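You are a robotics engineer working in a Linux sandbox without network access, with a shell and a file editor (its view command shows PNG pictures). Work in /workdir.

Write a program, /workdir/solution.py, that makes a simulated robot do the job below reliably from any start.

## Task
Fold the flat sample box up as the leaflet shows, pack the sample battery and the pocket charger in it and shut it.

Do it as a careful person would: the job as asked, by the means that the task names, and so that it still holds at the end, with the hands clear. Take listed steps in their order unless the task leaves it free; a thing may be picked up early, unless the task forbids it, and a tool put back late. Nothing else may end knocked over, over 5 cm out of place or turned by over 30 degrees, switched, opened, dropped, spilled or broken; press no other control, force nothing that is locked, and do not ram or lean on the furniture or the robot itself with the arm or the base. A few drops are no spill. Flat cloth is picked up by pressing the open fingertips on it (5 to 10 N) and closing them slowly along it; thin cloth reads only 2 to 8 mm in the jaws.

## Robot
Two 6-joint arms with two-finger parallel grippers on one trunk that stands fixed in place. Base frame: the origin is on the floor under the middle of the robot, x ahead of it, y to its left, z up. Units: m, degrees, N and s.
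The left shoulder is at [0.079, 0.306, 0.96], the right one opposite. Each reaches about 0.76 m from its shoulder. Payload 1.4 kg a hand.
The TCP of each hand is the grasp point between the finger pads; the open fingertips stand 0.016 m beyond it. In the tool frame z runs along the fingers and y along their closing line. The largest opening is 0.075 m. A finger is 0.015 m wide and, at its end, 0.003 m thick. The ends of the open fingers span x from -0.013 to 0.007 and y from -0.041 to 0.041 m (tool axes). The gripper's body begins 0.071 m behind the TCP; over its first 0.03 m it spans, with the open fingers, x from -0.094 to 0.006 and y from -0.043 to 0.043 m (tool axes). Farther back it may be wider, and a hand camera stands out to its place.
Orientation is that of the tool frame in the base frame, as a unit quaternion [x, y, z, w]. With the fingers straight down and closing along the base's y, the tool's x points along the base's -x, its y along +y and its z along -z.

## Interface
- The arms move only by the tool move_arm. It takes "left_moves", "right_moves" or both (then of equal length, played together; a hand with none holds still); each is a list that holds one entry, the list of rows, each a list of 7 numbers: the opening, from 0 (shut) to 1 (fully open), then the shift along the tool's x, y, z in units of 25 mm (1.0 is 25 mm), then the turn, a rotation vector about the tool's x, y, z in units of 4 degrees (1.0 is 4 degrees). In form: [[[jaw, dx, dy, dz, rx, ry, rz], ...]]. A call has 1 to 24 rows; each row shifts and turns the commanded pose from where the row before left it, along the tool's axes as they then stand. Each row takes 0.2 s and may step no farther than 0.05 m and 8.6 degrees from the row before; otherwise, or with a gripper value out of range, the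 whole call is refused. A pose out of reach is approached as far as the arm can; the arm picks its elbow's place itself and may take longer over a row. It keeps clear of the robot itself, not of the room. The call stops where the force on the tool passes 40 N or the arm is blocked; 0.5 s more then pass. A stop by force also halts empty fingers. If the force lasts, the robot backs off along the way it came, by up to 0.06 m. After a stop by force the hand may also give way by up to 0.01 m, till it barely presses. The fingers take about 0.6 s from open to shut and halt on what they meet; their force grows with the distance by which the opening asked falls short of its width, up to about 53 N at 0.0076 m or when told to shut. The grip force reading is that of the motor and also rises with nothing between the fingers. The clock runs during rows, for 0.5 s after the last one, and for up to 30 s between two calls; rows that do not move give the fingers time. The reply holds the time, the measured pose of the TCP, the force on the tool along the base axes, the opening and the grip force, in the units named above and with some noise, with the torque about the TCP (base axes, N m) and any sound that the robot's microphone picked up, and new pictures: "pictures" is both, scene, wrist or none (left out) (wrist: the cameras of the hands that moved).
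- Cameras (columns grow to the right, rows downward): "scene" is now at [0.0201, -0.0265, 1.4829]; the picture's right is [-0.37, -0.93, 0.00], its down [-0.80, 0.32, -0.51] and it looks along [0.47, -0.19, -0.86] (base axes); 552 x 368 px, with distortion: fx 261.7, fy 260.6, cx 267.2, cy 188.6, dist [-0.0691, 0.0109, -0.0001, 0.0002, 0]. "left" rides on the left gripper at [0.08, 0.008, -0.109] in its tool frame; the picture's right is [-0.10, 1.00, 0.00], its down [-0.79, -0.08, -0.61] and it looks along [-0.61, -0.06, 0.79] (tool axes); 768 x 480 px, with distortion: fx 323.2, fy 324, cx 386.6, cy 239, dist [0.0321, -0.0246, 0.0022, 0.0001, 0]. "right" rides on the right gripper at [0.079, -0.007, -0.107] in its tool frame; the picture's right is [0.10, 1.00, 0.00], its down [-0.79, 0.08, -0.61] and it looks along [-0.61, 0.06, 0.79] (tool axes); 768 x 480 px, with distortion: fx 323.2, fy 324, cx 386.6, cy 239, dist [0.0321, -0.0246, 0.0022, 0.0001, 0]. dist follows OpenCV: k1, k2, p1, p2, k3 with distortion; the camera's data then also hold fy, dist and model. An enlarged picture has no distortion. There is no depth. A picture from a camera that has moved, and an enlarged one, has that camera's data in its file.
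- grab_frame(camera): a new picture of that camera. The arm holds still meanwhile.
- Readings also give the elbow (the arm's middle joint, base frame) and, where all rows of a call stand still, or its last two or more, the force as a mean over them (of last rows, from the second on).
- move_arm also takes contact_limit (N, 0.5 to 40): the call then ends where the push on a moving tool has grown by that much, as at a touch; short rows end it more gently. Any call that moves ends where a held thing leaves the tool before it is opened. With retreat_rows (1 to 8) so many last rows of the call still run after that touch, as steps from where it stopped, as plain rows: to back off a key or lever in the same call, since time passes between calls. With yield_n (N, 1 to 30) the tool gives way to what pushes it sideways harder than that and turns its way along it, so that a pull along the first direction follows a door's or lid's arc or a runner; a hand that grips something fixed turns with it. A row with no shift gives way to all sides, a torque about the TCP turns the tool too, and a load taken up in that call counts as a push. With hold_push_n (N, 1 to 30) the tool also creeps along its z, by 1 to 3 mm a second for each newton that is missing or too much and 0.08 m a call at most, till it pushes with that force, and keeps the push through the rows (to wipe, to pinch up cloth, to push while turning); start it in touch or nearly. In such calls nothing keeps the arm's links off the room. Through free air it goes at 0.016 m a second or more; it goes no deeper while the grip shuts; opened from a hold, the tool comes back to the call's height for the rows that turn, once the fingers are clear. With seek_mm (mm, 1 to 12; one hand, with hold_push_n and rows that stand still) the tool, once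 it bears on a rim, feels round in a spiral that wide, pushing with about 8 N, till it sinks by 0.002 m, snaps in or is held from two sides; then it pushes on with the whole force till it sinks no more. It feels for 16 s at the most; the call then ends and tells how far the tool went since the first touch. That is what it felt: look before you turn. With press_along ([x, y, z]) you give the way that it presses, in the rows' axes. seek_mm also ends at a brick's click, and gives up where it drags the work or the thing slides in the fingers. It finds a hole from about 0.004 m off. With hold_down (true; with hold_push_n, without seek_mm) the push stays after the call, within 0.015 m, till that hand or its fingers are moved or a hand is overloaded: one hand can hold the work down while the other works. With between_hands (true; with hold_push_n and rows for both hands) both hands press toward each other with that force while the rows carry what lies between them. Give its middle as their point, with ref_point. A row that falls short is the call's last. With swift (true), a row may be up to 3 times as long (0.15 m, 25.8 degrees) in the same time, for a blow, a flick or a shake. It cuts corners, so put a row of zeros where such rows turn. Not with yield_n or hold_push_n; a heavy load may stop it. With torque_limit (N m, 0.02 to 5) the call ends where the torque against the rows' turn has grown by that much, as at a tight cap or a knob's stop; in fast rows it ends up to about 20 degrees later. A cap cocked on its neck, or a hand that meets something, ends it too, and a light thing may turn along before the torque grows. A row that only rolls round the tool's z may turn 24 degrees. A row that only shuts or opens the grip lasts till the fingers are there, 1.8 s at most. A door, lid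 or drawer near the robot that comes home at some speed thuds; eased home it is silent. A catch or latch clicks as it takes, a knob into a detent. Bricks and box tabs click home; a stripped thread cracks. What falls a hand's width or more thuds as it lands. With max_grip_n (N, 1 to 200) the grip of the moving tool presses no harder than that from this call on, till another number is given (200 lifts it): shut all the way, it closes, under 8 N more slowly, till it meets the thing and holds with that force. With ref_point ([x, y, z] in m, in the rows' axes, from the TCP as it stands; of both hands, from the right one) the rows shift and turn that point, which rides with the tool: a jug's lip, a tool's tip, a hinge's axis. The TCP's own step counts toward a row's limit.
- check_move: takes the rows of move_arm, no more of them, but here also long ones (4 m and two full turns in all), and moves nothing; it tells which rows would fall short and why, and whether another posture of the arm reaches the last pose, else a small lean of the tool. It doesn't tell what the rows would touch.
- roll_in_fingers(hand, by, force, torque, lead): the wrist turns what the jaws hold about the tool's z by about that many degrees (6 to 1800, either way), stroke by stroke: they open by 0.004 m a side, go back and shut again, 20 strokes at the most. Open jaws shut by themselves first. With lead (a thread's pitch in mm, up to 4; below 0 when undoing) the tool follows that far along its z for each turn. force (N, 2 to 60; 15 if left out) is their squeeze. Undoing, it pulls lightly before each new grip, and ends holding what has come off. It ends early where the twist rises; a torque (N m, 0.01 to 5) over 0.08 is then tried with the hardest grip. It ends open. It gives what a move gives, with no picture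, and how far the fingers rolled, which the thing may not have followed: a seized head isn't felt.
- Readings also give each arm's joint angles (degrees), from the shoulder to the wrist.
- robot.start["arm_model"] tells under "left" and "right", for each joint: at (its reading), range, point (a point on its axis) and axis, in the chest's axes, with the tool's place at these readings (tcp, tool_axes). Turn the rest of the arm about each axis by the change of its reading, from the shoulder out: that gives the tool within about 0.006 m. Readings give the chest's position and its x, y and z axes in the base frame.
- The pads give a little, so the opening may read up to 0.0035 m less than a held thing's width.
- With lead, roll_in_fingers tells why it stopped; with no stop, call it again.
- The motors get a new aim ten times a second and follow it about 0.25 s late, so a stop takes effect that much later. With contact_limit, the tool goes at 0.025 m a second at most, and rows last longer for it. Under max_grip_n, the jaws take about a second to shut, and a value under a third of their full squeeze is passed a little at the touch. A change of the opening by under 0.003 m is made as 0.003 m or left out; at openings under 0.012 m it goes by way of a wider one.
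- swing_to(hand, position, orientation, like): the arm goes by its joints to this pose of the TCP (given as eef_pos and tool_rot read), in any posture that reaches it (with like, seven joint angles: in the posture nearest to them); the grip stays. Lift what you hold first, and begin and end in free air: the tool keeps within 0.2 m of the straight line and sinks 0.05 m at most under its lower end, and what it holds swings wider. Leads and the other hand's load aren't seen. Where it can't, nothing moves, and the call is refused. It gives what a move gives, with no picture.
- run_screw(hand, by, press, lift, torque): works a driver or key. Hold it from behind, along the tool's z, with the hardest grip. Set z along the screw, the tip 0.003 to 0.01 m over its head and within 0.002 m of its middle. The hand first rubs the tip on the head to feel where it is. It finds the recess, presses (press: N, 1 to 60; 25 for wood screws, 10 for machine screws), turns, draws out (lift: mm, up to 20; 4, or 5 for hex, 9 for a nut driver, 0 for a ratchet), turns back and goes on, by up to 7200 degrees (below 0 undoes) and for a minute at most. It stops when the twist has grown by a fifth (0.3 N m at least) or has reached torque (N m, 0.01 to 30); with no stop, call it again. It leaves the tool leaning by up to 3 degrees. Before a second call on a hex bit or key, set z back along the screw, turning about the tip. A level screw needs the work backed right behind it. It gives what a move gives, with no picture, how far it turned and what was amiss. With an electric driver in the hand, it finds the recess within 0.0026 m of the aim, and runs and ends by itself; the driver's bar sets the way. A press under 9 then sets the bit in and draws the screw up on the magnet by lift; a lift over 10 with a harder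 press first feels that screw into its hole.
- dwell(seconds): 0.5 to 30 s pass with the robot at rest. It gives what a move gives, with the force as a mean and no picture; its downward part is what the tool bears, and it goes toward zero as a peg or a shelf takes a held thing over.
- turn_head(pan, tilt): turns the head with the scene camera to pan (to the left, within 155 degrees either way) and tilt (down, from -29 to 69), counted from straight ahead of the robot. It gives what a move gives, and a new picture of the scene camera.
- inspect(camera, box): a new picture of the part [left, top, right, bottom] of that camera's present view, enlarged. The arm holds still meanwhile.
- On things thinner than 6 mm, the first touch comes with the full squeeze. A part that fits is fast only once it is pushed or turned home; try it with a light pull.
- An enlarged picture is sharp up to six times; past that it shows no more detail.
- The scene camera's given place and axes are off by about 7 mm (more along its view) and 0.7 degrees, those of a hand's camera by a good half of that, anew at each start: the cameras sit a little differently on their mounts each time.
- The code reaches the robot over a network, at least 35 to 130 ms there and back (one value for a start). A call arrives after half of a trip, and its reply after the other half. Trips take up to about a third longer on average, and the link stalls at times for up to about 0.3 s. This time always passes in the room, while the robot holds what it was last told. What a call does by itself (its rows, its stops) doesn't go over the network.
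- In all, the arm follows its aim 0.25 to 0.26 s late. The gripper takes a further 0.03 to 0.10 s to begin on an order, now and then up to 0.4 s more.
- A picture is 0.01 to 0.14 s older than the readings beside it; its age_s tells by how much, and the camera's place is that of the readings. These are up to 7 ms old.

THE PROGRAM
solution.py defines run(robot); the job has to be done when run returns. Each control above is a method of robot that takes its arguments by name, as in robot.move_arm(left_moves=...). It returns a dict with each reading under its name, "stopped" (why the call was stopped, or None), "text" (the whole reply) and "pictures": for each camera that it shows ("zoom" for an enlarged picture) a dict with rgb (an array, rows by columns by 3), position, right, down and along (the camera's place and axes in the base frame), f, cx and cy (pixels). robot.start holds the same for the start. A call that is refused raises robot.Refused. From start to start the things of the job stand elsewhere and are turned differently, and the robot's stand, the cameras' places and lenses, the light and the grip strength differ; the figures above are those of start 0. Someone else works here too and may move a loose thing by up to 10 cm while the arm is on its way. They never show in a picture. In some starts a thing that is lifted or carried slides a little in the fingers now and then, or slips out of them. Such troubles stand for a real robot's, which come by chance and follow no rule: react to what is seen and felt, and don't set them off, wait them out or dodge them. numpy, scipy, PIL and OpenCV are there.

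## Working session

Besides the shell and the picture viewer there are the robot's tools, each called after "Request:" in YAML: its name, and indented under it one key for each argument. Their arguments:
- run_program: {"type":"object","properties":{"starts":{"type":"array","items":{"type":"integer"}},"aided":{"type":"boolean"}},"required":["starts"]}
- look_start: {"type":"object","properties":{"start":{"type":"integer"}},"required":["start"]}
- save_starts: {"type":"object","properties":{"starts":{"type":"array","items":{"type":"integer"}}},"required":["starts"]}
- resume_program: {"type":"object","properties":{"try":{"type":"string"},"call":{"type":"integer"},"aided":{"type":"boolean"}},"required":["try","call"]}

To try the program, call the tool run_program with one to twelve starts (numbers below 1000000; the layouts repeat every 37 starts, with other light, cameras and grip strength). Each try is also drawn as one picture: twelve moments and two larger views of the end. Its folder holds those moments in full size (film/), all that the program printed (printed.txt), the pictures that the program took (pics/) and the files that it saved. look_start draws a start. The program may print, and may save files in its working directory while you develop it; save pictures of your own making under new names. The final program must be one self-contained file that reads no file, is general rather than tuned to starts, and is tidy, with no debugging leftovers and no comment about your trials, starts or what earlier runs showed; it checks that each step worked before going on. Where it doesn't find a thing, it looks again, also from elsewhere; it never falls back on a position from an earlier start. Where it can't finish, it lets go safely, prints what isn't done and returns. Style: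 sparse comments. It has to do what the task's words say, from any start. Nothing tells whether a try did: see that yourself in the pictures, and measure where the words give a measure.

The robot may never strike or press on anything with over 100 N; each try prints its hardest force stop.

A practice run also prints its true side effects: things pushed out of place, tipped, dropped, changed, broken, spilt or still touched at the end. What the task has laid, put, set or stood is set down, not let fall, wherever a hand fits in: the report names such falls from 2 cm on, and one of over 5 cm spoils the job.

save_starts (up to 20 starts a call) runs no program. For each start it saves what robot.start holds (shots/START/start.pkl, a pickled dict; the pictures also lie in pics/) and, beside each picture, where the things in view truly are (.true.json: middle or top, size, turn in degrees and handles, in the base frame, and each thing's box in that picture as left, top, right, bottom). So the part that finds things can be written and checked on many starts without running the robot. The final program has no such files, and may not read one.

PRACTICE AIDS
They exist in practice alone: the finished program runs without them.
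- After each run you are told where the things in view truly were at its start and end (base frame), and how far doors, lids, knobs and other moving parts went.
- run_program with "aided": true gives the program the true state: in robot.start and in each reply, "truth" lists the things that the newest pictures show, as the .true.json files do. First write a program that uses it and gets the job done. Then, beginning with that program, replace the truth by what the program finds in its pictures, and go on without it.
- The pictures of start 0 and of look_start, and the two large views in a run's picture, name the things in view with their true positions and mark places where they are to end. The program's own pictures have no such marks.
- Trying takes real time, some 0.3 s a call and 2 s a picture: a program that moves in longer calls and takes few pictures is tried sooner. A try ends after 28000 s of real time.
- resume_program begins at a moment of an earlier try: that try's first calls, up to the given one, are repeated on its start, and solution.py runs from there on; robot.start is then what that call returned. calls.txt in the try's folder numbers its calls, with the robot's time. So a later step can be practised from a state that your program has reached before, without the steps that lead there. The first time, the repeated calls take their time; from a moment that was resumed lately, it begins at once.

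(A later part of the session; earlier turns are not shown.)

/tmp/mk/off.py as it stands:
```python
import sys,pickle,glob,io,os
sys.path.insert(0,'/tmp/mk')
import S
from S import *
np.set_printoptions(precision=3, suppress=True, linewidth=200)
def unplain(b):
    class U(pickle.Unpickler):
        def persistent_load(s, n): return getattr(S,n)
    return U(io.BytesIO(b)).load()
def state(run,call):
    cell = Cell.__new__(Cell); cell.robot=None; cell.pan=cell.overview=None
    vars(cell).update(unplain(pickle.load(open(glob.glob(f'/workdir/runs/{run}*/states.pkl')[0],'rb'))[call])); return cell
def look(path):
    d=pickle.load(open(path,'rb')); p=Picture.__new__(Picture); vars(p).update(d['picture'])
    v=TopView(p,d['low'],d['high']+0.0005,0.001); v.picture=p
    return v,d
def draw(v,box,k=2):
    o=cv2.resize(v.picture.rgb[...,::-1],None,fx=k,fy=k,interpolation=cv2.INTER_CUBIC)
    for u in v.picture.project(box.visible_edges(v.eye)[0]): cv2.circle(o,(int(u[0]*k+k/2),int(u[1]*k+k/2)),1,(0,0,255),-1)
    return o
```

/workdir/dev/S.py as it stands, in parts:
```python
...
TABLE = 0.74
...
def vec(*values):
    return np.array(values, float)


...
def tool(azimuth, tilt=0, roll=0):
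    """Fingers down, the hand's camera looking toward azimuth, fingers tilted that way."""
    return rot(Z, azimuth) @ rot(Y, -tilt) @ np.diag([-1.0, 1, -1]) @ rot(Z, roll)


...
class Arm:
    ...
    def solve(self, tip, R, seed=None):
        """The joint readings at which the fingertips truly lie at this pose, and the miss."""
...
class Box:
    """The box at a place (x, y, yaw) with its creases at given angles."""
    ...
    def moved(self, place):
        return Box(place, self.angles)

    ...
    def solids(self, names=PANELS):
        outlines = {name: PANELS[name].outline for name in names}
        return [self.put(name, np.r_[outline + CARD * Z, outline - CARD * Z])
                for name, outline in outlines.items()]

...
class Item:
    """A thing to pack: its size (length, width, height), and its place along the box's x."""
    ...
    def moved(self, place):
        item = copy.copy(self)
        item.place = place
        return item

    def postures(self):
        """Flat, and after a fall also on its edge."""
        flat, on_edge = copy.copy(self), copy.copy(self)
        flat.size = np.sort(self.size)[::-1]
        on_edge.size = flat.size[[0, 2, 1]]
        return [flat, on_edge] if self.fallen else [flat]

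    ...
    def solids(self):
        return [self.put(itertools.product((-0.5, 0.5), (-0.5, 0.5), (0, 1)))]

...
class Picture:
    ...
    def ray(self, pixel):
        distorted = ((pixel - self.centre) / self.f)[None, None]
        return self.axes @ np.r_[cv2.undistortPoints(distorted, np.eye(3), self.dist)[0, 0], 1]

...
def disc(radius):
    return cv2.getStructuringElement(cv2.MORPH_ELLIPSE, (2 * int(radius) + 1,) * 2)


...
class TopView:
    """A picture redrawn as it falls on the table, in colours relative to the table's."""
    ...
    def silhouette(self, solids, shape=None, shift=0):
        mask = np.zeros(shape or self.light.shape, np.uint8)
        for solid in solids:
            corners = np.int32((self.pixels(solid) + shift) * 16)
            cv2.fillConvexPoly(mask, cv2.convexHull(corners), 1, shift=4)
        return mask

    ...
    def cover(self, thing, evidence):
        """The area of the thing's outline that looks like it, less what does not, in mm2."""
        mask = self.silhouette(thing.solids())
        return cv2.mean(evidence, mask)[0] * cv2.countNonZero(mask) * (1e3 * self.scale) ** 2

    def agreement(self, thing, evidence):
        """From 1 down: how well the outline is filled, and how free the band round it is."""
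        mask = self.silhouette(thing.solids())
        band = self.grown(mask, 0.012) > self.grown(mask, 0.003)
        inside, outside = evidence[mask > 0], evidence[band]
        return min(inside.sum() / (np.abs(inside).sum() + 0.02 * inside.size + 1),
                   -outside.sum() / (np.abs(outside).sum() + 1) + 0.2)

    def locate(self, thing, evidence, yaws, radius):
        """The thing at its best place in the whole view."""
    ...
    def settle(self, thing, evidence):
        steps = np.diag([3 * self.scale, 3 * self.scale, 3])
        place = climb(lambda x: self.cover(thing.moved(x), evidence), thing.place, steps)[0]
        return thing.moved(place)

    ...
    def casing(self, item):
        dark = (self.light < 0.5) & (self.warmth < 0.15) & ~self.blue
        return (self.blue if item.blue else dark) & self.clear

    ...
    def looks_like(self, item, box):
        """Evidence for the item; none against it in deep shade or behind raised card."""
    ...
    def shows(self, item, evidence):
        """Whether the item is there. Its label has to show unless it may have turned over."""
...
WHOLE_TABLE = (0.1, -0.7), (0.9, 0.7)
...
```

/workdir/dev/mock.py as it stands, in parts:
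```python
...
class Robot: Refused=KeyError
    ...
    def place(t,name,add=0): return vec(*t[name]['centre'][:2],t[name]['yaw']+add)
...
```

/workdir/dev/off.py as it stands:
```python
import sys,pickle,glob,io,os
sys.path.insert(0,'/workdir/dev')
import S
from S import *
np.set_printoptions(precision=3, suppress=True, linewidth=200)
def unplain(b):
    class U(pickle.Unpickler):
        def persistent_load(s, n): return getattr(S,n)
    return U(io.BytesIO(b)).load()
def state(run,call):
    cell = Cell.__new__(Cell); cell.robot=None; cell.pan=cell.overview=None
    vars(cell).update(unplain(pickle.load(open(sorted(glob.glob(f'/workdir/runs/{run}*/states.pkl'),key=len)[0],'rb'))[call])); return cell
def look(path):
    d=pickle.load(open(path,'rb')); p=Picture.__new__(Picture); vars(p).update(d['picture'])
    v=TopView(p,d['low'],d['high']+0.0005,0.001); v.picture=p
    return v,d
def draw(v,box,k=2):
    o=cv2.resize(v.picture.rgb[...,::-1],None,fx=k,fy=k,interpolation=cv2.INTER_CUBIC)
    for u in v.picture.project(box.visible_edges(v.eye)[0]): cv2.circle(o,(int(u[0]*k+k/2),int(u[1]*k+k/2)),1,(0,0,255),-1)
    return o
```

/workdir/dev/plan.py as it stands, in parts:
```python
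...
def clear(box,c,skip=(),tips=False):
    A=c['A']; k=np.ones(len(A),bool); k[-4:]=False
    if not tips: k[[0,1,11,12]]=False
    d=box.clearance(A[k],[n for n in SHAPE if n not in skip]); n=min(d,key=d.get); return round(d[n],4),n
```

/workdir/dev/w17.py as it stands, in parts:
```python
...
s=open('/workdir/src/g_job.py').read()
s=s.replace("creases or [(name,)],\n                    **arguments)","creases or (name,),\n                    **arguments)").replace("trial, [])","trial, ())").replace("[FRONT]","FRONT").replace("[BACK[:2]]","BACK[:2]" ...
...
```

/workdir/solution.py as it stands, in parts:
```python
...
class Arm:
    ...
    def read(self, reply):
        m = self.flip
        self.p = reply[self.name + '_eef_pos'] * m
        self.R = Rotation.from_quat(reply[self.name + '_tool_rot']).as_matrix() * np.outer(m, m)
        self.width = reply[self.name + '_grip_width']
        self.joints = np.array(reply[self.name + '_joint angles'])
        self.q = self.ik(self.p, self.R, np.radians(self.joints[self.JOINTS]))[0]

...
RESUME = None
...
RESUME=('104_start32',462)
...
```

```bash
cd /workdir && cat > dev/lo3.py <<'EOF'
from off import *
import json
from PIL import Image
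cell=state('109_start32',518)
def load(n,arm):
    d=json.load(open(f'/workdir/runs/109_start32/pics/{n}.json')); d={k:(np.array(v) if isinstance(v,list) else v) for k,v in d.items()}
    d['rgb']=np.array(Image.open(f'/workdir/runs/109_start32/pics/{n}.png').convert('RGB')); return d
out=[]
for n,pose in (('554_right',(0.27,0.56,0.96,25,0)),('566_right',(0.37,0.54,0.95,-40,3))):
    arm=[a for a in cell.arms if a.name=='right'][0]; x,y,z,turn,tilt=pose
    arm.q=arm.solve(vec(x,y*arm.side,z),tool(turn*arm.side,tilt))[0]; arm.width=0
    d=load(n,arm); print(d.keys())
    pic=Picture(d,cell.arms); pic.clear[320:,192:576]=0
    item=cell.items[1]
    v=TopView(pic,*WHOLE_TABLE,0.004); ev=v.looks_like(item,cell.box); o=cv2.cvtColor(np.uint8(127+120*ev),8)
    for _ in range(5):
        g=v.locate(item.moved(vec(0.45,0,0)),ev,range(0,180,15),0.08); print(n,g.place,round(v.cover(g,ev)),round(v.agreement(g,ev),2),v.shows(g,ev))
        ev[np.linalg.norm(v.grid-g.place[:2],axis=2)<0.06]=-1
        cv2.circle(o,tuple(((g.place[:2]-v.low)/v.scale).astype(int).tolist()),10,(0,0,255))
    l=cv2.cvtColor(np.uint8(np.clip(v.light*200,0,255)),8); l[~v.clear]//=np.array([1,2,2],np.uint8)
    out+= [l,o]
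cv2.imwrite('/workdir/pics/s.png',cv2.resize(np.hstack(out),None,fx=1.6,fy=1.6))
EOF
cd dev && python3 lo3.py
```

```text
dict_keys(['position', 'right', 'down', 'along', 'f', 'cx', 'cy', 'fy', 'dist', 'model', 'age_s', 'rgb'])
554_right [  0.408   0.488 120.   ] -96 -0.02 False
554_right [ 0.404  0.616 45.   ] -32 -0.24 False
554_right [  0.692   0.404 105.   ] -64 -0.32 False
554_right [0.78  0.388 0.   ] -128 -0.49 False
554_right [  0.492   0.588 165.   ] -96 -0.46 False
dict_keys(['position', 'right', 'down', 'along', 'f', 'cx', 'cy', 'fy', 'dist', 'model', 'age_s', 'rgb'])
566_right [  0.32    0.088 165.   ] 4176 0.53 False
566_right [  0.432   0.476 120.   ] 1440 0.49 False
566_right [ 0.172  0.44  75.   ] 3568 -0.39 False
566_right [  0.144   0.368 165.   ] 4576 -0.25 False
566_right [ 0.12   0.284 60.   ] 3200 -0.23 False
```

View /workdir/pics/s.png

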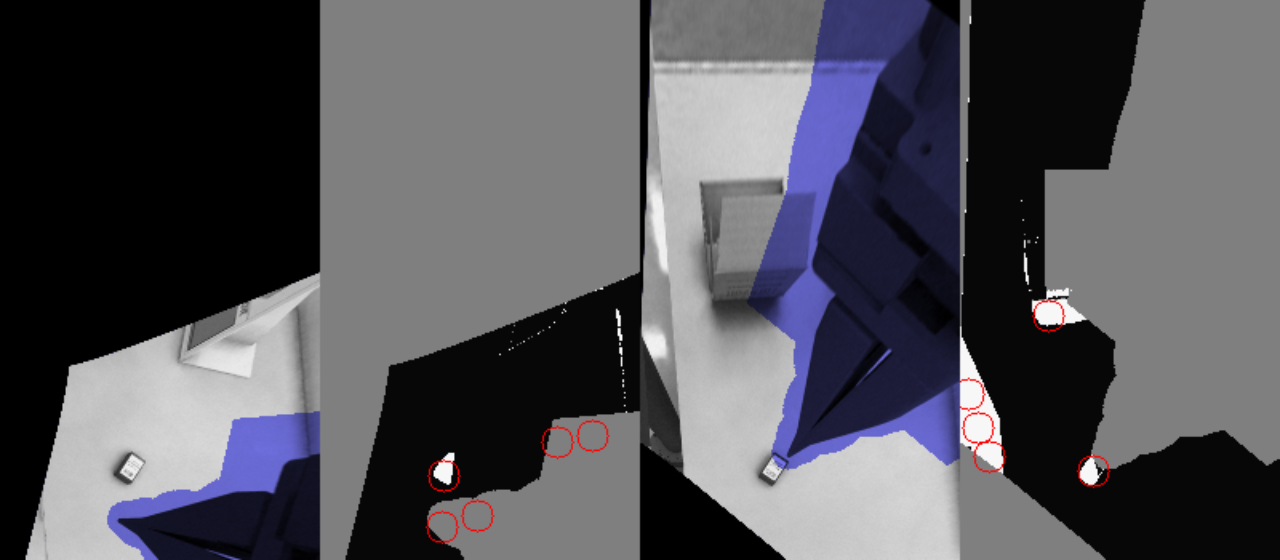

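```bash
cd /workdir && cat >> dev/lo3.py <<'EOF'
out=[]
for n,pose,c in (('555_right',(0.27,0.56,0.96,25,0),(0.408,0.488)),('567_right',(0.37,0.54,0.95,-40,3),(0.432,0.476))):
    x,y,z,turn,tilt=pose
    arm.q=arm.solve(vec(x,y*arm.side,z),tool(turn*arm.side,tilt))[0]
    pic=Picture(load(n,arm),cell.arms); pic.clear[320:,192:576]=0
    v=TopView(pic,vec(*c)-0.1,vec(*c)+0.1,0.0015); ev=v.looks_like(item,cell.box)
    it=item.moved(vec(*c,0))
    for p in it.postures():
        f=v.settle(v.locate(p,ev,range(0,180,10),0.08),ev); ol=v.silhouette(f.solids())>0
        print(n,f.place,f.size,'share',v.casing(f)[ol].sum()/((ev[ol]!=0).sum()+1),'agr',v.agreement(f,ev),v.shows(f,ev))
    print(np.percentile(v.light,[0.5,1,2,3,5,50]))
    out+=[np.uint8(np.clip(v.light*200,0,255)),np.uint8(255*v.casing(item)),np.uint8(127+120*ev)]
cv2.imwrite('/workdir/pics/s.png',cv2.resize(np.hstack(out),None,fx=1.6,fy=1.6))
EOF
cd dev && python3 lo3.py | tail -8
```

```text
566_right [  0.432   0.476 120.   ] 1440 0.49 False
566_right [ 0.172  0.44  75.   ] 3568 -0.39 False
566_right [  0.144   0.368 165.   ] 4576 -0.25 False
566_right [ 0.12   0.284 60.   ] 3200 -0.23 False
555_right [  0.412   0.471 120.   ] [0.068 0.044 0.018] share 0.32090336134453784 agr 0.304316 False
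[0.249 0.275 0.3   0.364 0.603 0.992]
567_right [  0.428   0.474 126.375] [0.068 0.044 0.018] share 0.36115843270868825 agr 0.92633986 True
[0.272 0.278 0.286 0.292 0.302 0.992]
```

View /workdir/pics/s.png

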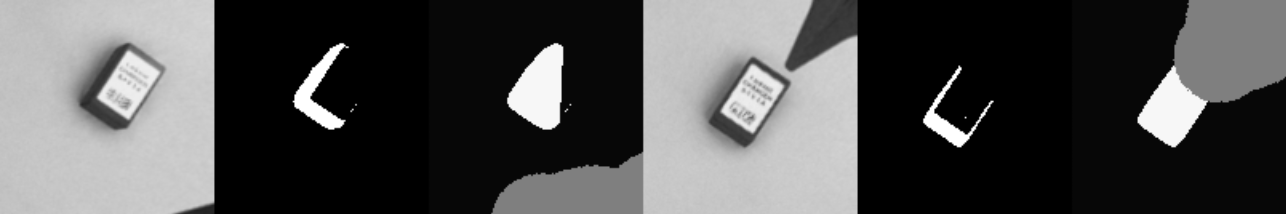

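```bash
cd /workdir && ls runs | tr '\n' ' ' | cut -c1-3000; echo; ls dev; head -20 runs/107_start654/calls.txt | cut -c1-200; ls runs/107_start654/pics | head -20; ls runs/107_start654; ls shots | wc -l
```

```text
002_start0 004_start5 005_start5 006_start11 007_start11 008_start11 009_start11 010_start11 011_start11 012_start11 013_start11 014_start11 015_start17 016_start17 017_start11 018_start11 019_start11 020_start11 021_start5 022_start5 023_start5 024_start5 025_start5 026_start5 027_start5 028_start5 029_start5 030_start5 031_start5 032_start5 033_start5 034_start5 035_start5 036_start5 037_start5 038_start5 039_start5 040_start5 041_start5 042_start5 043_start0 043_start11 043_start12 043_start17 043_start18 043_start2 043_start4 043_start9 044_start5 045_start5 046_start5 047_start5 048_start5 049_start11 049_start18 049_start2 050_start18 051_start18 052_start18 053_start18 054_start18 055_start18 055_start2 056_start2 057_start2 058_start11 058_start18 059_start0 059_start17 059_start9 060_start0 060_start17 060_start9 061_start17 062_start17 063_start9 064_start9 065_start9 066_start1 066_start10 066_start16 066_start17 066_start19 067_start12 067_start13 067_start14 067_start15 067_start3 067_start37 067_start39 067_start4 067_start42 067_start6 067_start7 067_start8 068_start38 068_start4 068_start41 068_start46 068_start48 068_start51 068_start53 068_start54 068_start55 068_start56 068_start76 068_start79 069_start48 070_start41 071_start41 072_start41 073_start38 073_start41 073_start48 073_start54 073_start55 073_start74 073_start76 073_start79 073_start83 073_start87 073_start88 073_start93 074_start20 074_start21 074_start22 074_start23 074_start24 074_start25 074_start26 074_start27 074_start28 074_start29 075_start20 075_start26 076_start26 077_start26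 078_start26 079_start114 079_start116 079_start117 079_start119 079_start121 079_start123 079_start126 079_start130 079_start131 079_start137 079_start168 079_start174 080_start131 081_start131 082_start131 083_start131 084_start131 085_start118 085_start127 085_start132 085_start133 085_start134 085_start135 085_start136 085_start138 085_start139 085_start140 085_start148 085_start211 086_start150 086_start152 086_start153 086_start155 086_start157 086_start159 086_start161 086_start162 086_start165 086_start166 086_start169 086_start173 087_start162 088_start222 088_start223 088_start224 088_start225 088_start226 088_start227 088_start228 088_start229 088_start230 088_start231 088_start232 088_start233 089_start165 089_start224 096_start225 097_start224 097_start375 097_start384 097_start385 097_start391 097_start398 097_start413 097_start419 097_start422 097_start430 097_start462 097_start487 098_start419 099_start419 100_start224 100_start419 100_start518 100_start520 100_start522 100_start525 100_start527 100_start530 100_start533 100_start536 100_start539 100_start543 101_start556 101_start558 101_start560 101_start561 101_start563 101_start565 101_start566 101_start568 101_start569 101_start571 101_start574 101_start575 102_start520 102_start558 102_start561 102_start565 102_start566 102_start575 103_start30 103_start31 103_start32 103_start33 103_start34 103_start35 103_start36

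L.py
S.py
S_old.py
aid.py
an1.py
an10.py
an2.py
an3.py
an4.py
an5.py
an6.py
an7.py
an8.py
an9.py
blind.py
box.py
box32.pkl
cal_fit.pkl
clicks.py
core.py
dry.py
dry2.py
e1.py
e10.py
e11.py
e12.py
e13.py
e14.py
e15.py
e16.py
e17.py
e18.py
e19.py
e2.py
e20.py
e21.py
e3.py
e4.py
e5.py
e6.py
e7.py
e8.py
e9.py
ed.py
ends.py
exp419.py
expo.py
f32.py
f32b.py
geo.py
hook.py
inject.py
inject2.py
lg
lib0.py
lib1.py
lk.py
lo.py
lo2.py
lo3.py
meet.pkl
meetF.pkl
meetx.pkl
mock.py
o1.py
o10.py
o11.py
o12.py
o13.py
o14.py
o15.py
o2.py
o3.py
o4.py
o5.py
o6.py
o7.py
o8.py
o9.py
off.py
offpic.py
pc
pl.py
plan.py
rect.py
rh.py
s1.py
sheet.py
sm
solution_074.py
sp.py
sp2.py
sp3.py
sp4.py
src_056
src_059
src_065
src_066
src_068
src_073
src_079
src_085
src_097
src_101
src_103
src_107
steps.py
sup.pkl
sv.py
t1.py
t2.py
t3.py
tl
tr
u1.py
u2.py
u3.py
u4.py
u5.py
u6.py
u7.py
u8.py
u9.py
v1.py
v2.py
v224.py
v224b.py
v3.py
v4.py
vis0.py
w1.py
w10.py
w11.py
w12.py
w13.py
w14.py
w15.py
w16.py
w17.py
w18.py
w19.py
w2.py
w20.py
w3.py
w4.py
w5.py
w6.py
w7.py
w8.py
w9.py
x1.py
y1.py
y2.py
y3.py
y4.py
z1.py
z10.py
z11.py
z2.py
z3.py
z4.py
z5.py
z6.py
z7.py
z8.py
z9.py
1 0.8 s swing_to
2 1.5 s swing_to
3 4.1 s move_arm
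4 7.1 s move_arm
5 8.3 s turn_head
6 8.3 s inspect
7 8.9 s inspect
8 9.3 s inspect
9 9.4 s inspect
10 9.5 s inspect
11 9.6 s inspect
12 9.7 s inspect
13 9.8 s inspect
14 13.6 s move_arm
15 13.6 s inspect
16 13.8 s grab_frame
17 16.6 s move_arm
18 16.7 s inspect
19 16.9 s grab_frame
20 20.6 s move_arm
000_left.json
000_left.png
000_right.json
000_right.png
000_scene.json
000_scene.png
006_scene.json
006_scene.png
007_zoom.json
007_zoom.png
008_zoom.json
008_zoom.png
009_zoom.json
009_zoom.png
010_zoom.json
010_zoom.png
011_zoom.json
011_zoom.png
012_zoom.json
012_zoom.png
calls.txt
film
film.png
pics
printed.txt
solution.py
160
```

```bash
cd /workdir && cat > dev/lo4.py <<'EOF'
from off import *
import json
from PIL import Image
class D:
    flip=np.ones(3)
    def outline(s): return np.zeros((0,4))
def load(f):
    d=json.load(open(f[:-3]+'json')); d={k:(np.array(v) if isinstance(v,list) else v) for k,v in d.items()}
    d['rgb']=np.array(Image.open(f).convert('RGB')); return d
old=TopView.casing
def ridge(self,item):
    if item.blue: return self.blue & self.clear
    around=cv2.morphologyEx(self.light,cv2.MORPH_CLOSE,disc(0.007/self.scale))
    dark=(self.light<np.maximum(0.5,0.7*np.minimum(around,1)))&(self.warmth<0.15)&~self.blue
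    return dark & self.clear
far=Box((5,5,0)); item=Item('charger',(0.068,0.044,0.018),False,0.036)
def trial(f,c=None):
    pic=Picture(load(f),[D()])
    if c is None:
        r=pic.ray(pic.size/2.0); c=(pic.position+r*(TABLE-pic.position[2])/r[2])[:2]
    v=TopView(pic,c-0.1,c+0.1,0.0015); res=[]; ims=[np.uint8(np.clip(v.light*200,0,255))]
    for cas in (old,ridge):
        TopView.casing=cas
        ev=v.looks_like(item,far); g=v.settle(v.locate(item.moved(vec(*c,0)),ev,range(0,180,10),0.08),ev); ol=v.silhouette(g.solids())>0
        res.append((g.place,v.agreement(g,ev),v.casing(g)[ol].sum()/((ev[ol]!=0).sum()+1))); ims.append(np.uint8(127+120*ev)-np.uint8(100*v.casing(g)*(ev>0)))
    return res,np.hstack([cv2.resize(i,(110,110)) for i in ims])
if __name__=='__main__':
    rows=[]
    for run in sorted(glob.glob('/workdir/runs/*')):
        if int(os.path.basename(run)[:3]) not in (79,85,86,88,97,100,101,103,104,105,106,107): continue
        calls=[l.split() for l in open(run+'/calls.txt')]
        k=next((i for i,l in enumerate(calls) if l[3]=='inspect'),None)
        if k is None: continue
        k=next(i for i in range(k,len(calls)) if calls[i][3]=='move_arm' and i>k+5)
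        n=sum(l[3] in('inspect','grab_frame','turn_head') for l in calls[:k])
        pics=sorted((f for f in glob.glob(run+'/pics/*.png') if not os.path.basename(f).startswith('000')),key=lambda f:int(os.path.basename(f).split('_')[0]))
        if len(pics)<n or int(os.path.basename(pics[0]).split('_')[0])>30: continue
        (a,b),im=trial(pics[n-1]); rows.append((a[1],os.path.basename(run),a,b,im))
    rows.sort(key=lambda r:r[0]); print(len(rows))
    for r in rows[:24]: print(r[1],'old %.2f %.2f'%r[2][1:],'new %.2f %.2f'%r[3][1:],((r[3][0]-r[2][0])*[1e3,1e3,1]).round(0))
    A=np.array([(r[2][1],r[3][1],r[2][2],r[3][2]) for r in rows]); print(np.percentile(A,[5,10,25,50,90,100],axis=0))
    res,im=trial('/workdir/runs/109_start32/pics/555_right.png',vec(0.41,-0.48)); print(res)
    ims=[r[4] for r in rows[:15]]+[im]
    cv2.imwrite('/workdir/pics/s.png',np.vstack([np.hstack(ims[i:i+4]) for i in range(0,16,4)]))
EOF
cd dev && time python3 lo4.py
```

```text
120
088_start227 old -0.98 0.00 new -0.98 0.00 [0. 0. 0.]
104_start72 old -0.98 0.00 new -0.98 0.00 [0. 0. 0.]
079_start119 old -0.98 0.00 new -0.98 0.00 [0. 0. 0.]
088_start226 old -0.98 0.00 new -0.98 0.00 [0. 0. 0.]
104_start108 old -0.98 0.00 new -0.98 0.00 [0. 0. 0.]
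097_start422 old -0.98 0.00 new -0.98 0.00 [0. 0. 0.]
097_start391 old -0.98 0.00 new -0.98 0.00 [0. 0. 0.]
103_start618 old -0.98 0.00 new -0.95 0.01 [ 8. -3. -1.]
088_start224 old -0.37 1.00 new -0.37 1.00 [0. 0. 0.]
103_start34 old -0.36 1.00 new -0.36 1.00 [0. 0. 0.]
079_start114 old 0.00 0.00 new 0.00 0.00 [0. 0. 0.]
079_start116 old 0.00 0.00 new 0.00 0.00 [0. 0. 0.]
079_start117 old 0.00 0.00 new 0.00 0.00 [0. 0. 0.]
079_start121 old 0.00 0.00 new 0.00 0.00 [0. 0. 0.]
079_start123 old 0.00 0.00 new 0.00 0.00 [0. 0. 0.]
079_start126 old 0.00 0.00 new 0.00 0.00 [0. 0. 0.]
079_start130 old 0.00 0.00 new 0.00 0.00 [0. 0. 0.]
079_start131 old 0.00 0.00 new 0.00 0.00 [0. 0. 0.]
079_start137 old 0.00 0.00 new 0.00 0.00 [0. 0. 0.]
079_start168 old 0.00 0.00 new 0.00 0.00 [0. 0. 0.]
079_start174 old 0.00 0.00 new 0.00 0.00 [0. 0. 0.]
085_start118 old 0.00 0.00 new -0.97 0.01 [167.  47.   3.]
085_start127 old 0.00 0.00 new 0.00 0.00 [0. 0. 0.]
085_start132 old 0.00 0.00 new 0.00 0.00 [0. 0. 0.]
[[-0.98  -0.98   0.     0.   ]
 [ 0.    -0.977  0.     0.   ]
 [ 0.     0.     0.     0.   ]
 [ 0.     0.     0.     0.   ]
 [ 0.     0.     0.     0.001]
 [ 0.21   0.932  1.     1.   ]]
[(array([ 0.411, -0.471, 57.   ]), np.float32(0.336004), np.float64(0.32624867162592985)), (array([ 0.414, -0.471, 54.75 ]), np.float32(0.8174303), np.float64(0.39486103828002095))]
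real	0m11.267s
user	0m11.074s
sys	0m0.156s
```

View /workdir/pics/s.png

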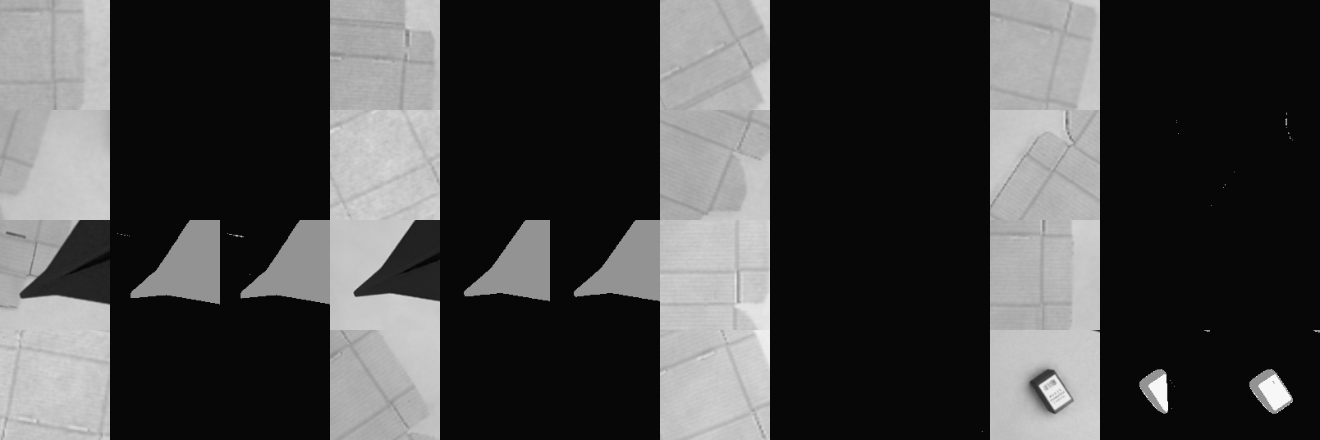

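```bash
cd /workdir && cat > dev/lo5.py <<'EOF'
from lo4 import *
from multiprocessing import Pool
def job(run):
    rows=[]
    pics=sorted((f for f in glob.glob(run+'/pics/*.png') if not os.path.basename(f).startswith('000') and 'scene' not in f),key=lambda f:int(os.path.basename(f).split('_')[0]))
    for f in pics:
        d=json.load(open(f[:-3]+'json'))
        if 'zoom' not in f or d['f']<1500: continue
        (a,b),im=trial(f)
        if max(a[1],b[1])>0.2 and max(a[2],b[2])>0.1: rows.append((a[1],f[14:],a,b,im))
    return rows
runs=[r for r in sorted(glob.glob('/workdir/runs/*')) if int(os.path.basename(r)[:3]) in (79,85,86,88,97,100,101,103,104,105,106,107)]
with Pool(6) as p: rows=sum(p.map(job,runs),[])
pickle.dump(rows,open('/workdir/dev/lo5.pkl','wb'))
rows.sort(key=lambda r:r[0]); print(len(rows))
for r in rows[:16]: print(r[1],'old %.2f %.2f'%r[2][1:],'new %.2f %.2f'%r[3][1:],((r[3][0]-r[2][0])*[1e3,1e3,1]).round(0))
A=np.array([(r[2][1],r[3][1],r[2][2],r[3][2]) for r in rows]); print(np.percentile(A,[1,5,10,25,50,90,100],axis=0))
worse=sorted(rows,key=lambda r:r[3][1]-r[2][1])[:16]
for r in worse: print(r[1],'old %.2f %.2f'%r[2][1:],'new %.2f %.2f'%r[3][1:],((r[3][0]-r[2][0])*[1e3,1e3,1]).round(0))
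ims=[r[4] for r in rows[:16]+worse]
cv2.imwrite('/workdir/pics/s.png',np.vstack([np.hstack(ims[i:i+4]) for i in range(0,32,4)]))
EOF
cd dev && nproc && time python3 lo5.py
```

```text
2
2345
086_start162/pics/602_zoom.png old -0.67 0.10 new 0.50 0.25 [-56. -40.  -1.]
104_start108/pics/212_zoom.png old 0.00 0.00 new 0.35 0.62 [3. 0. 0.]
104_start32/pics/114_zoom.png old 0.00 0.00 new 0.48 0.67 [ 6.  0. -3.]
104_start32/pics/265_zoom.png old 0.00 0.00 new 0.48 0.67 [ 6.  0. -3.]
104_start32/pics/303_zoom.png old 0.00 0.00 new 0.48 0.67 [ 6.  0. -3.]
104_start32/pics/407_zoom.png old 0.00 0.00 new 0.48 0.67 [ 6.  0. -3.]
104_start32/pics/433_zoom.png old 0.00 0.00 new 0.48 0.67 [ 6.  0. -3.]
104_start32/pics/474_zoom.png old 0.00 0.00 new 0.48 0.67 [ 6.  0. -3.]
088_start225/pics/532_zoom.png old 0.26 0.58 new 0.26 0.58 [0. 0. 0.]
086_start169/pics/619_zoom.png old 0.30 0.46 new 0.30 0.46 [0. 0. 0.]
103_start32/pics/533_zoom.png old 0.34 0.27 new 0.36 0.30 [0. 0. 0.]
088_start225/pics/553_zoom.png old 0.34 0.65 new 0.35 0.65 [0. 0. 0.]
103_start32/pics/593_zoom.png old 0.35 0.27 new 0.36 0.30 [0. 0. 0.]
088_start225/pics/542_zoom.png old 0.35 0.65 new 0.35 0.65 [0. 0. 0.]
085_start138/pics/046_zoom.png old 0.35 0.94 new 0.35 0.94 [0. 0. 0.]
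103_start32/pics/563_zoom.png old 0.36 0.27 new 0.38 0.31 [0. 0. 0.]
[[0.452 0.482 0.319 0.357]
 [0.807 0.807 0.382 0.426]
 [0.85  0.862 0.448 0.49 ]
 [0.879 0.892 0.471 0.509]
 [0.913 0.918 0.489 0.525]
 [0.949 0.952 0.527 0.565]
 [0.978 0.978 1.027 1.027]]
104_start108/pics/050_zoom.png old 0.45 0.50 new 0.17 0.55 [3. 5. 3.]
088_start223/pics/107_zoom.png old 0.77 0.87 new 0.57 0.77 [-3. 36.  9.]
088_start223/pics/149_zoom.png old 0.76 0.87 new 0.57 0.77 [-3. 35.  9.]
088_start223/pics/266_zoom.png old 0.74 0.87 new 0.57 0.76 [-3. 36.  8.]
088_start223/pics/310_zoom.png old 0.75 0.87 new 0.60 0.78 [-3. 36. 10.]
104_start108/pics/158_zoom.png old 0.47 0.67 new 0.35 0.62 [ 1. -2.  1.]
088_start223/pics/438_zoom.png old 0.63 0.69 new 0.55 0.70 [ 0. -1. -3.]
088_start232/pics/047_zoom.png old 0.94 0.54 new 0.92 0.55 [-1. -1. -1.]
079_start119/pics/376_zoom.png old 0.92 0.49 new 0.90 0.52 [ 1.  1. -0.]
079_start119/pics/303_zoom.png old 0.92 0.50 new 0.90 0.52 [ 1.  1. -0.]
079_start119/pics/508_zoom.png old 0.92 0.49 new 0.90 0.52 [ 1.  1. -0.]
079_start119/pics/347_zoom.png old 0.92 0.49 new 0.90 0.52 [ 1.  1. -0.]
079_start119/pics/361_zoom.png old 0.92 0.49 new 0.90 0.52 [ 1.  1. -0.]
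079_start119/pics/391_zoom.png old 0.92 0.50 new 0.90 0.53 [ 1.  1. -0.]
079_start119/pics/180_zoom.png old 0.91 0.50 new 0.90 0.53 [ 1.  1. -0.]
079_start119/pics/220_zoom.png old 0.91 0.49 new 0.90 0.52 [ 1.  1. -0.]
real	4m6.240s
user	7m48.109s
sys	0m5.379s
```

View /workdir/pics/s.png

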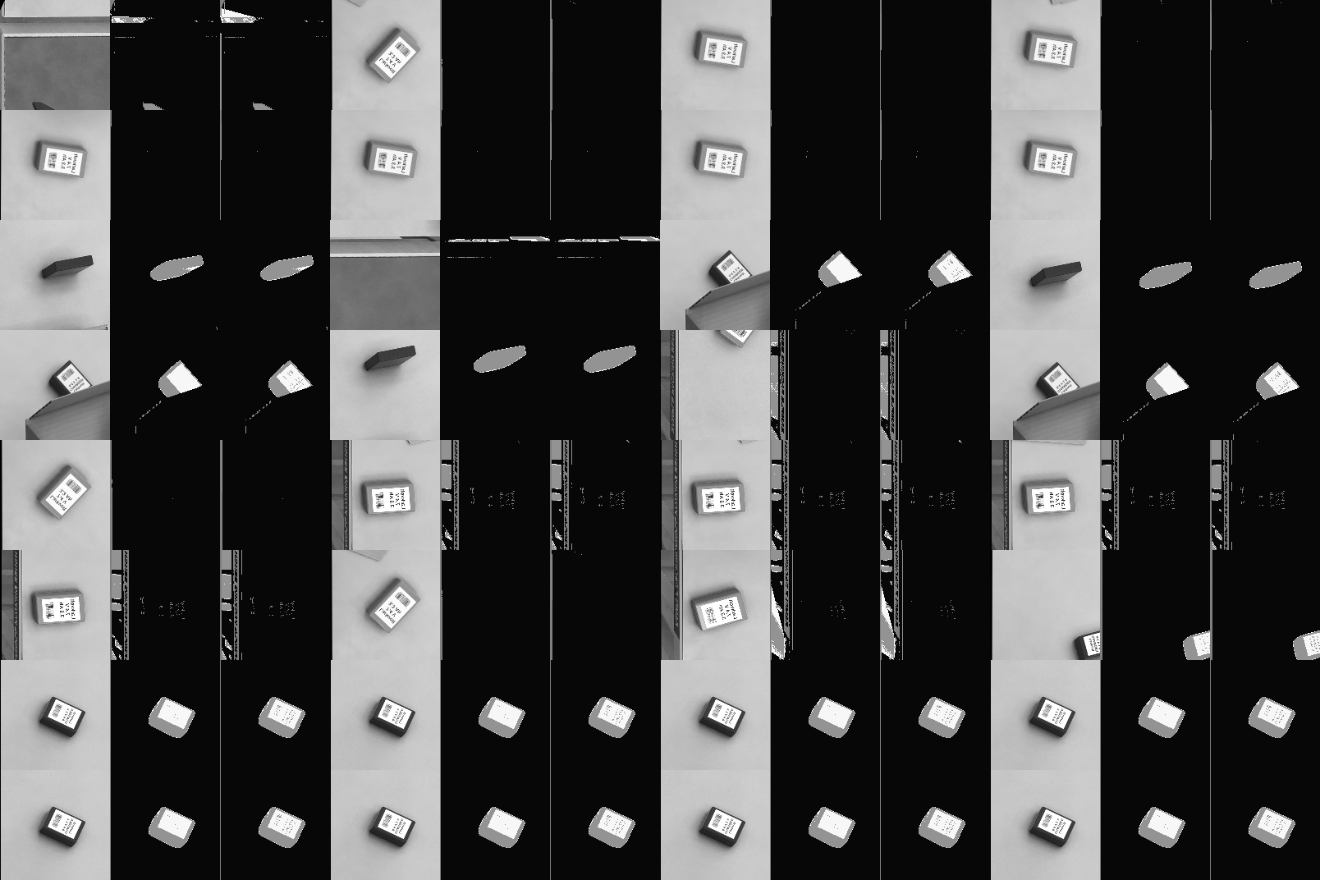

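```bash
cd /workdir && cat runs/{079,085,086,088,097,100,101,102,103,104,105,106,107}_*/printed.txt | grep -i hitch | sed 's/[0-9.]*//g' | sort | uniq -c | sort -rn | head -30; grep -n "def carry_in" -A50 src/g_job.py
```

```text
     65 Hitch: injected drop
     23 Hitch: injected abort
     15 Hitch: the charger is not to be seen
      8 Hitch: the battery is not to be seen
      6 Hitch: the card is not between the fingers
      6 Hitch: the box is not to be seen
      5 Hitch: stopped in row  (right hand): the held thing left the tool; the commanded pose is now the measured one
      4 Hitch: the charger is not in the hand
      4 Hitch: the charger has moved
      4 Hitch: stopped in row  (left hand): the held thing left the tool; the commanded pose is now the measured one
      4 Hitch: row  (row : the arm can't take that pose from this posture; short by  m and  degrees)
      3 Hitch: the box has moved
      2 Hitch: stopped in row  (right hand): the force on the tool passed its limit at  N (the readings are from after the stop); the commanded pose is now the measured one
      2 Hitch: row  (row : the arm would meet the robot's body; short by  m and  degrees)
      1 Hitch: the fingers are off their mark
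      1 Hitch: the battery has moved
      1 Hitch: stopped in row  (right hand): the arm was blocked (hand on something outside); the commanded pose is now the measured one
      1 Hitch: row  (row : the arm would meet the other arm; short by  m and  degrees)
      1 Hitch: row  (row : joint  at its end ( is at the shoulder); short by  m and  degrees)
      1 Hitch: a pose is out of reach
228:def carry_in(cell, item):
229-    arm, pose, way = hand_for(cell, item), grasp(cell, item, 0), carry_way(cell, item)[1]
230-    above = (0.07 if in_box(cell, item) else 0.035) * Z
231-    cell.travel({arm: pose.but(above + 0.015 * Z)})
232-    seen = cell.spot(item, arm, 0.16)
233-    if seen and seen.on_edge():
234-        return topple(cell, seen, arm)
235-    if seen is None or not (pose := grasp(cell, seen, 0)) or hand_for(cell, seen) is not arm:
236-        raise Hitch(f'the {item.name} has moved')
237-    if not item.near(seen, 0.02):
238-        item.place = seen.place
239-        return carry_in(cell, item)
240-
241-    def check_grip():
242-        if abs(arm.width - item.size[1] + 0.001) > 0.006:
243-            raise Hitch(f'the {item.name} is not in the hand')
244-
245-    cell.go({arm: [pose.but(above), pose.but(0.02 * Z), pose, pose]})
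246-    cell.go({arm: [pose.but(jaw=0)] * 7}, max_grip_n=25)
247-    check_grip()
248-    item.place, item.lifted = None, True
249-    cell.go({arm: [pose.but(above, 0)]})
250-    cell.travel({arm: way[0]})
251-    cell.go({arm: way[:-1]}, step=0.03)
252-    check_grip()
253-    cell.go({arm: [way[-1]] + [way[-1].but(force=-2 * Z)] * 2})
254-    opened = way[-1].but(jaw=(item.size[1] + 0.008) / OPENING)
255-    cell.go({arm: [opened] * 3 + [opened.but(0.08 * Z)]}, max_grip_n=200)
256-    item.place, item.fallen = item.in_berth(cell.box).place, False
257-
258-
259-def topple(cell, item, arm):
260-    """Lays an item that has come to stand on its edge flat again, toward the open side."""
261-    top, across = item.top(), rot(Z, item.place[2]) @ Y
262-    if (across @ (cell.box.at('floor', 0, 0) - top) > 0) != in_box(cell, item):
263-        across = -across
264-    behind = max(0.003, min(distances(top, cell.box.cloud(WALLS)) - 0.014, 0.022))
265-    path = top - 0.011 * Z + np.outer((-behind, 0.015, 0.04), across)
266-    drag = Drag(cell, 1, {arm: [path]})
267-    cell.travel(drag.hover())
268-    drag.draw(cell)
269-
270-
271-def nudge(cell, item):
272-    """Draws an item that has come to lie against a wall of the box to its berth."""
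273-    hold = side_hold(cell, 1 if cell.box.local(item.top())[0] < 0 else -1)
274-    path = np.linspace(item.top(), item.in_berth(cell.box).top(), 3) + 2 * CARD * Z
275-    drag = Drag(cell, 5.5, {cell.left: [path]})
276-    cell.approach({cell.right: hold.hover(), **drag.hover()})
277-    hold.land(3)
278-    drag.draw(cell)
```

```bash
cd /workdir && grep -l "charger has moved" runs/*/printed.txt; grep -c "charger is not to be seen" runs/{079,085,086,088,097,100,101,102,103,104,105,106,107}_*/printed.txt | grep -v ':0'; grep -h -B4 "charger has moved" runs/{079,085,086,088,097,100,101,102,103,104,105,106,107}_*/log.txt 2>/dev/null| cut -c1-170 | head -40
```

```text
runs/045_start5/printed.txt
runs/059_start17/printed.txt
runs/067_start4/printed.txt
runs/068_start4/printed.txt
runs/068_start41/printed.txt
runs/068_start48/printed.txt
runs/074_start20/printed.txt
runs/088_start230/printed.txt
runs/088_start231/printed.txt
runs/088_start233/printed.txt
runs/097_start462/printed.txt
runs/086_start152/printed.txt:3
runs/088_start231/printed.txt:4
runs/103_start32/printed.txt:8
[513 1163s] see box 0.404 0.004 1 err(2,10,-0.1) S+~90 S-~90 FE+~90 FE-~90 fr~90 top~81 in~98 BE+~88 BE-~92 bk~25 lid=16 flap=62(est 54) W+=90 W-=89 1s
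[513 1163s] ===== packing the charger
[530 1170s] find charger [ 0.74   0.251 82.625] F err(407,236,-8) z0.779 tilt74
[530 1170s] slide_item charger [0.484 0.428]
[533 1183s] HITCH ('the charger has moved',) slide_item:1744 < pack:1975 < act:2077 < attempt:2054
--
[518 1164s] see box 0.406 -0.037 -47 err(-6,5,1.0) S+~90 S-~90 FE+=90 FE-~90 fr~90 top~81 in~98 BE+~92 BE-~93 bk~24 lid~17 flap~61 W+~92 W-=90 1s
[518 1164s] ===== packing the charger
[535 1172s] find charger [ 0.397  0.009 67.   ] F err(2,20,2) z0.769 tilt180
[535 1172s] carry_in charger
[537 1177s] HITCH ('the charger has moved',) carry_in:1922 < pack:1971
--
[581 1266s] slide_item charger [ 0.496 -0.388]
[592 1287s] find charger [ 0.486 -0.377 56.625] F err(17,-7,82) z0.765 tilt90
[592 1287s] carry_in charger
[594 1290s] carry_in charger
[596 1294s] HITCH ('the charger has moved',) carry_in:1922 < carry_in:1925
--
[442 1035s] find battery [ 0.371 -0.046 90.   ]  err(-4,-11,0) z0.751 tilt0
[444 1035s] see box 0.410 -0.039 -1 err(-4,-10,1.0) S+~90 S-~90 FE+~90 FE-=90 fr~90 top=81 in~98 BE+~92 BE-~93 bk~32 lid=13 flap=62(est 52) W+~92 W-=90 1s
[444 1035s] ===== packing the charger
[445 1035s] carry_in charger
[447 1038s] HITCH ('the charger has moved',) carry_in:1931 < pack:1981 < act:2087 < attempt:2064
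```

```bash
cd /workdir && ./build && awk 'length>100' solution.py | wc -l; grep -c "RESUME\|Dev\.\|pickle\|open(" solution.py; wc -l solution.py; md5sum solution.py; rm -rf dev/src_110; cp -r src dev/src_110; python3 -m pyflakes solution.py 2>&1 | head; python3 -c "import ast;ast.parse(open('solution.py').read())"
```

```text
0
0
2101 solution.py
3dea65706b01ee75b294f72e450b07a0  solution.py
python3.13: No module named pyflakes
```

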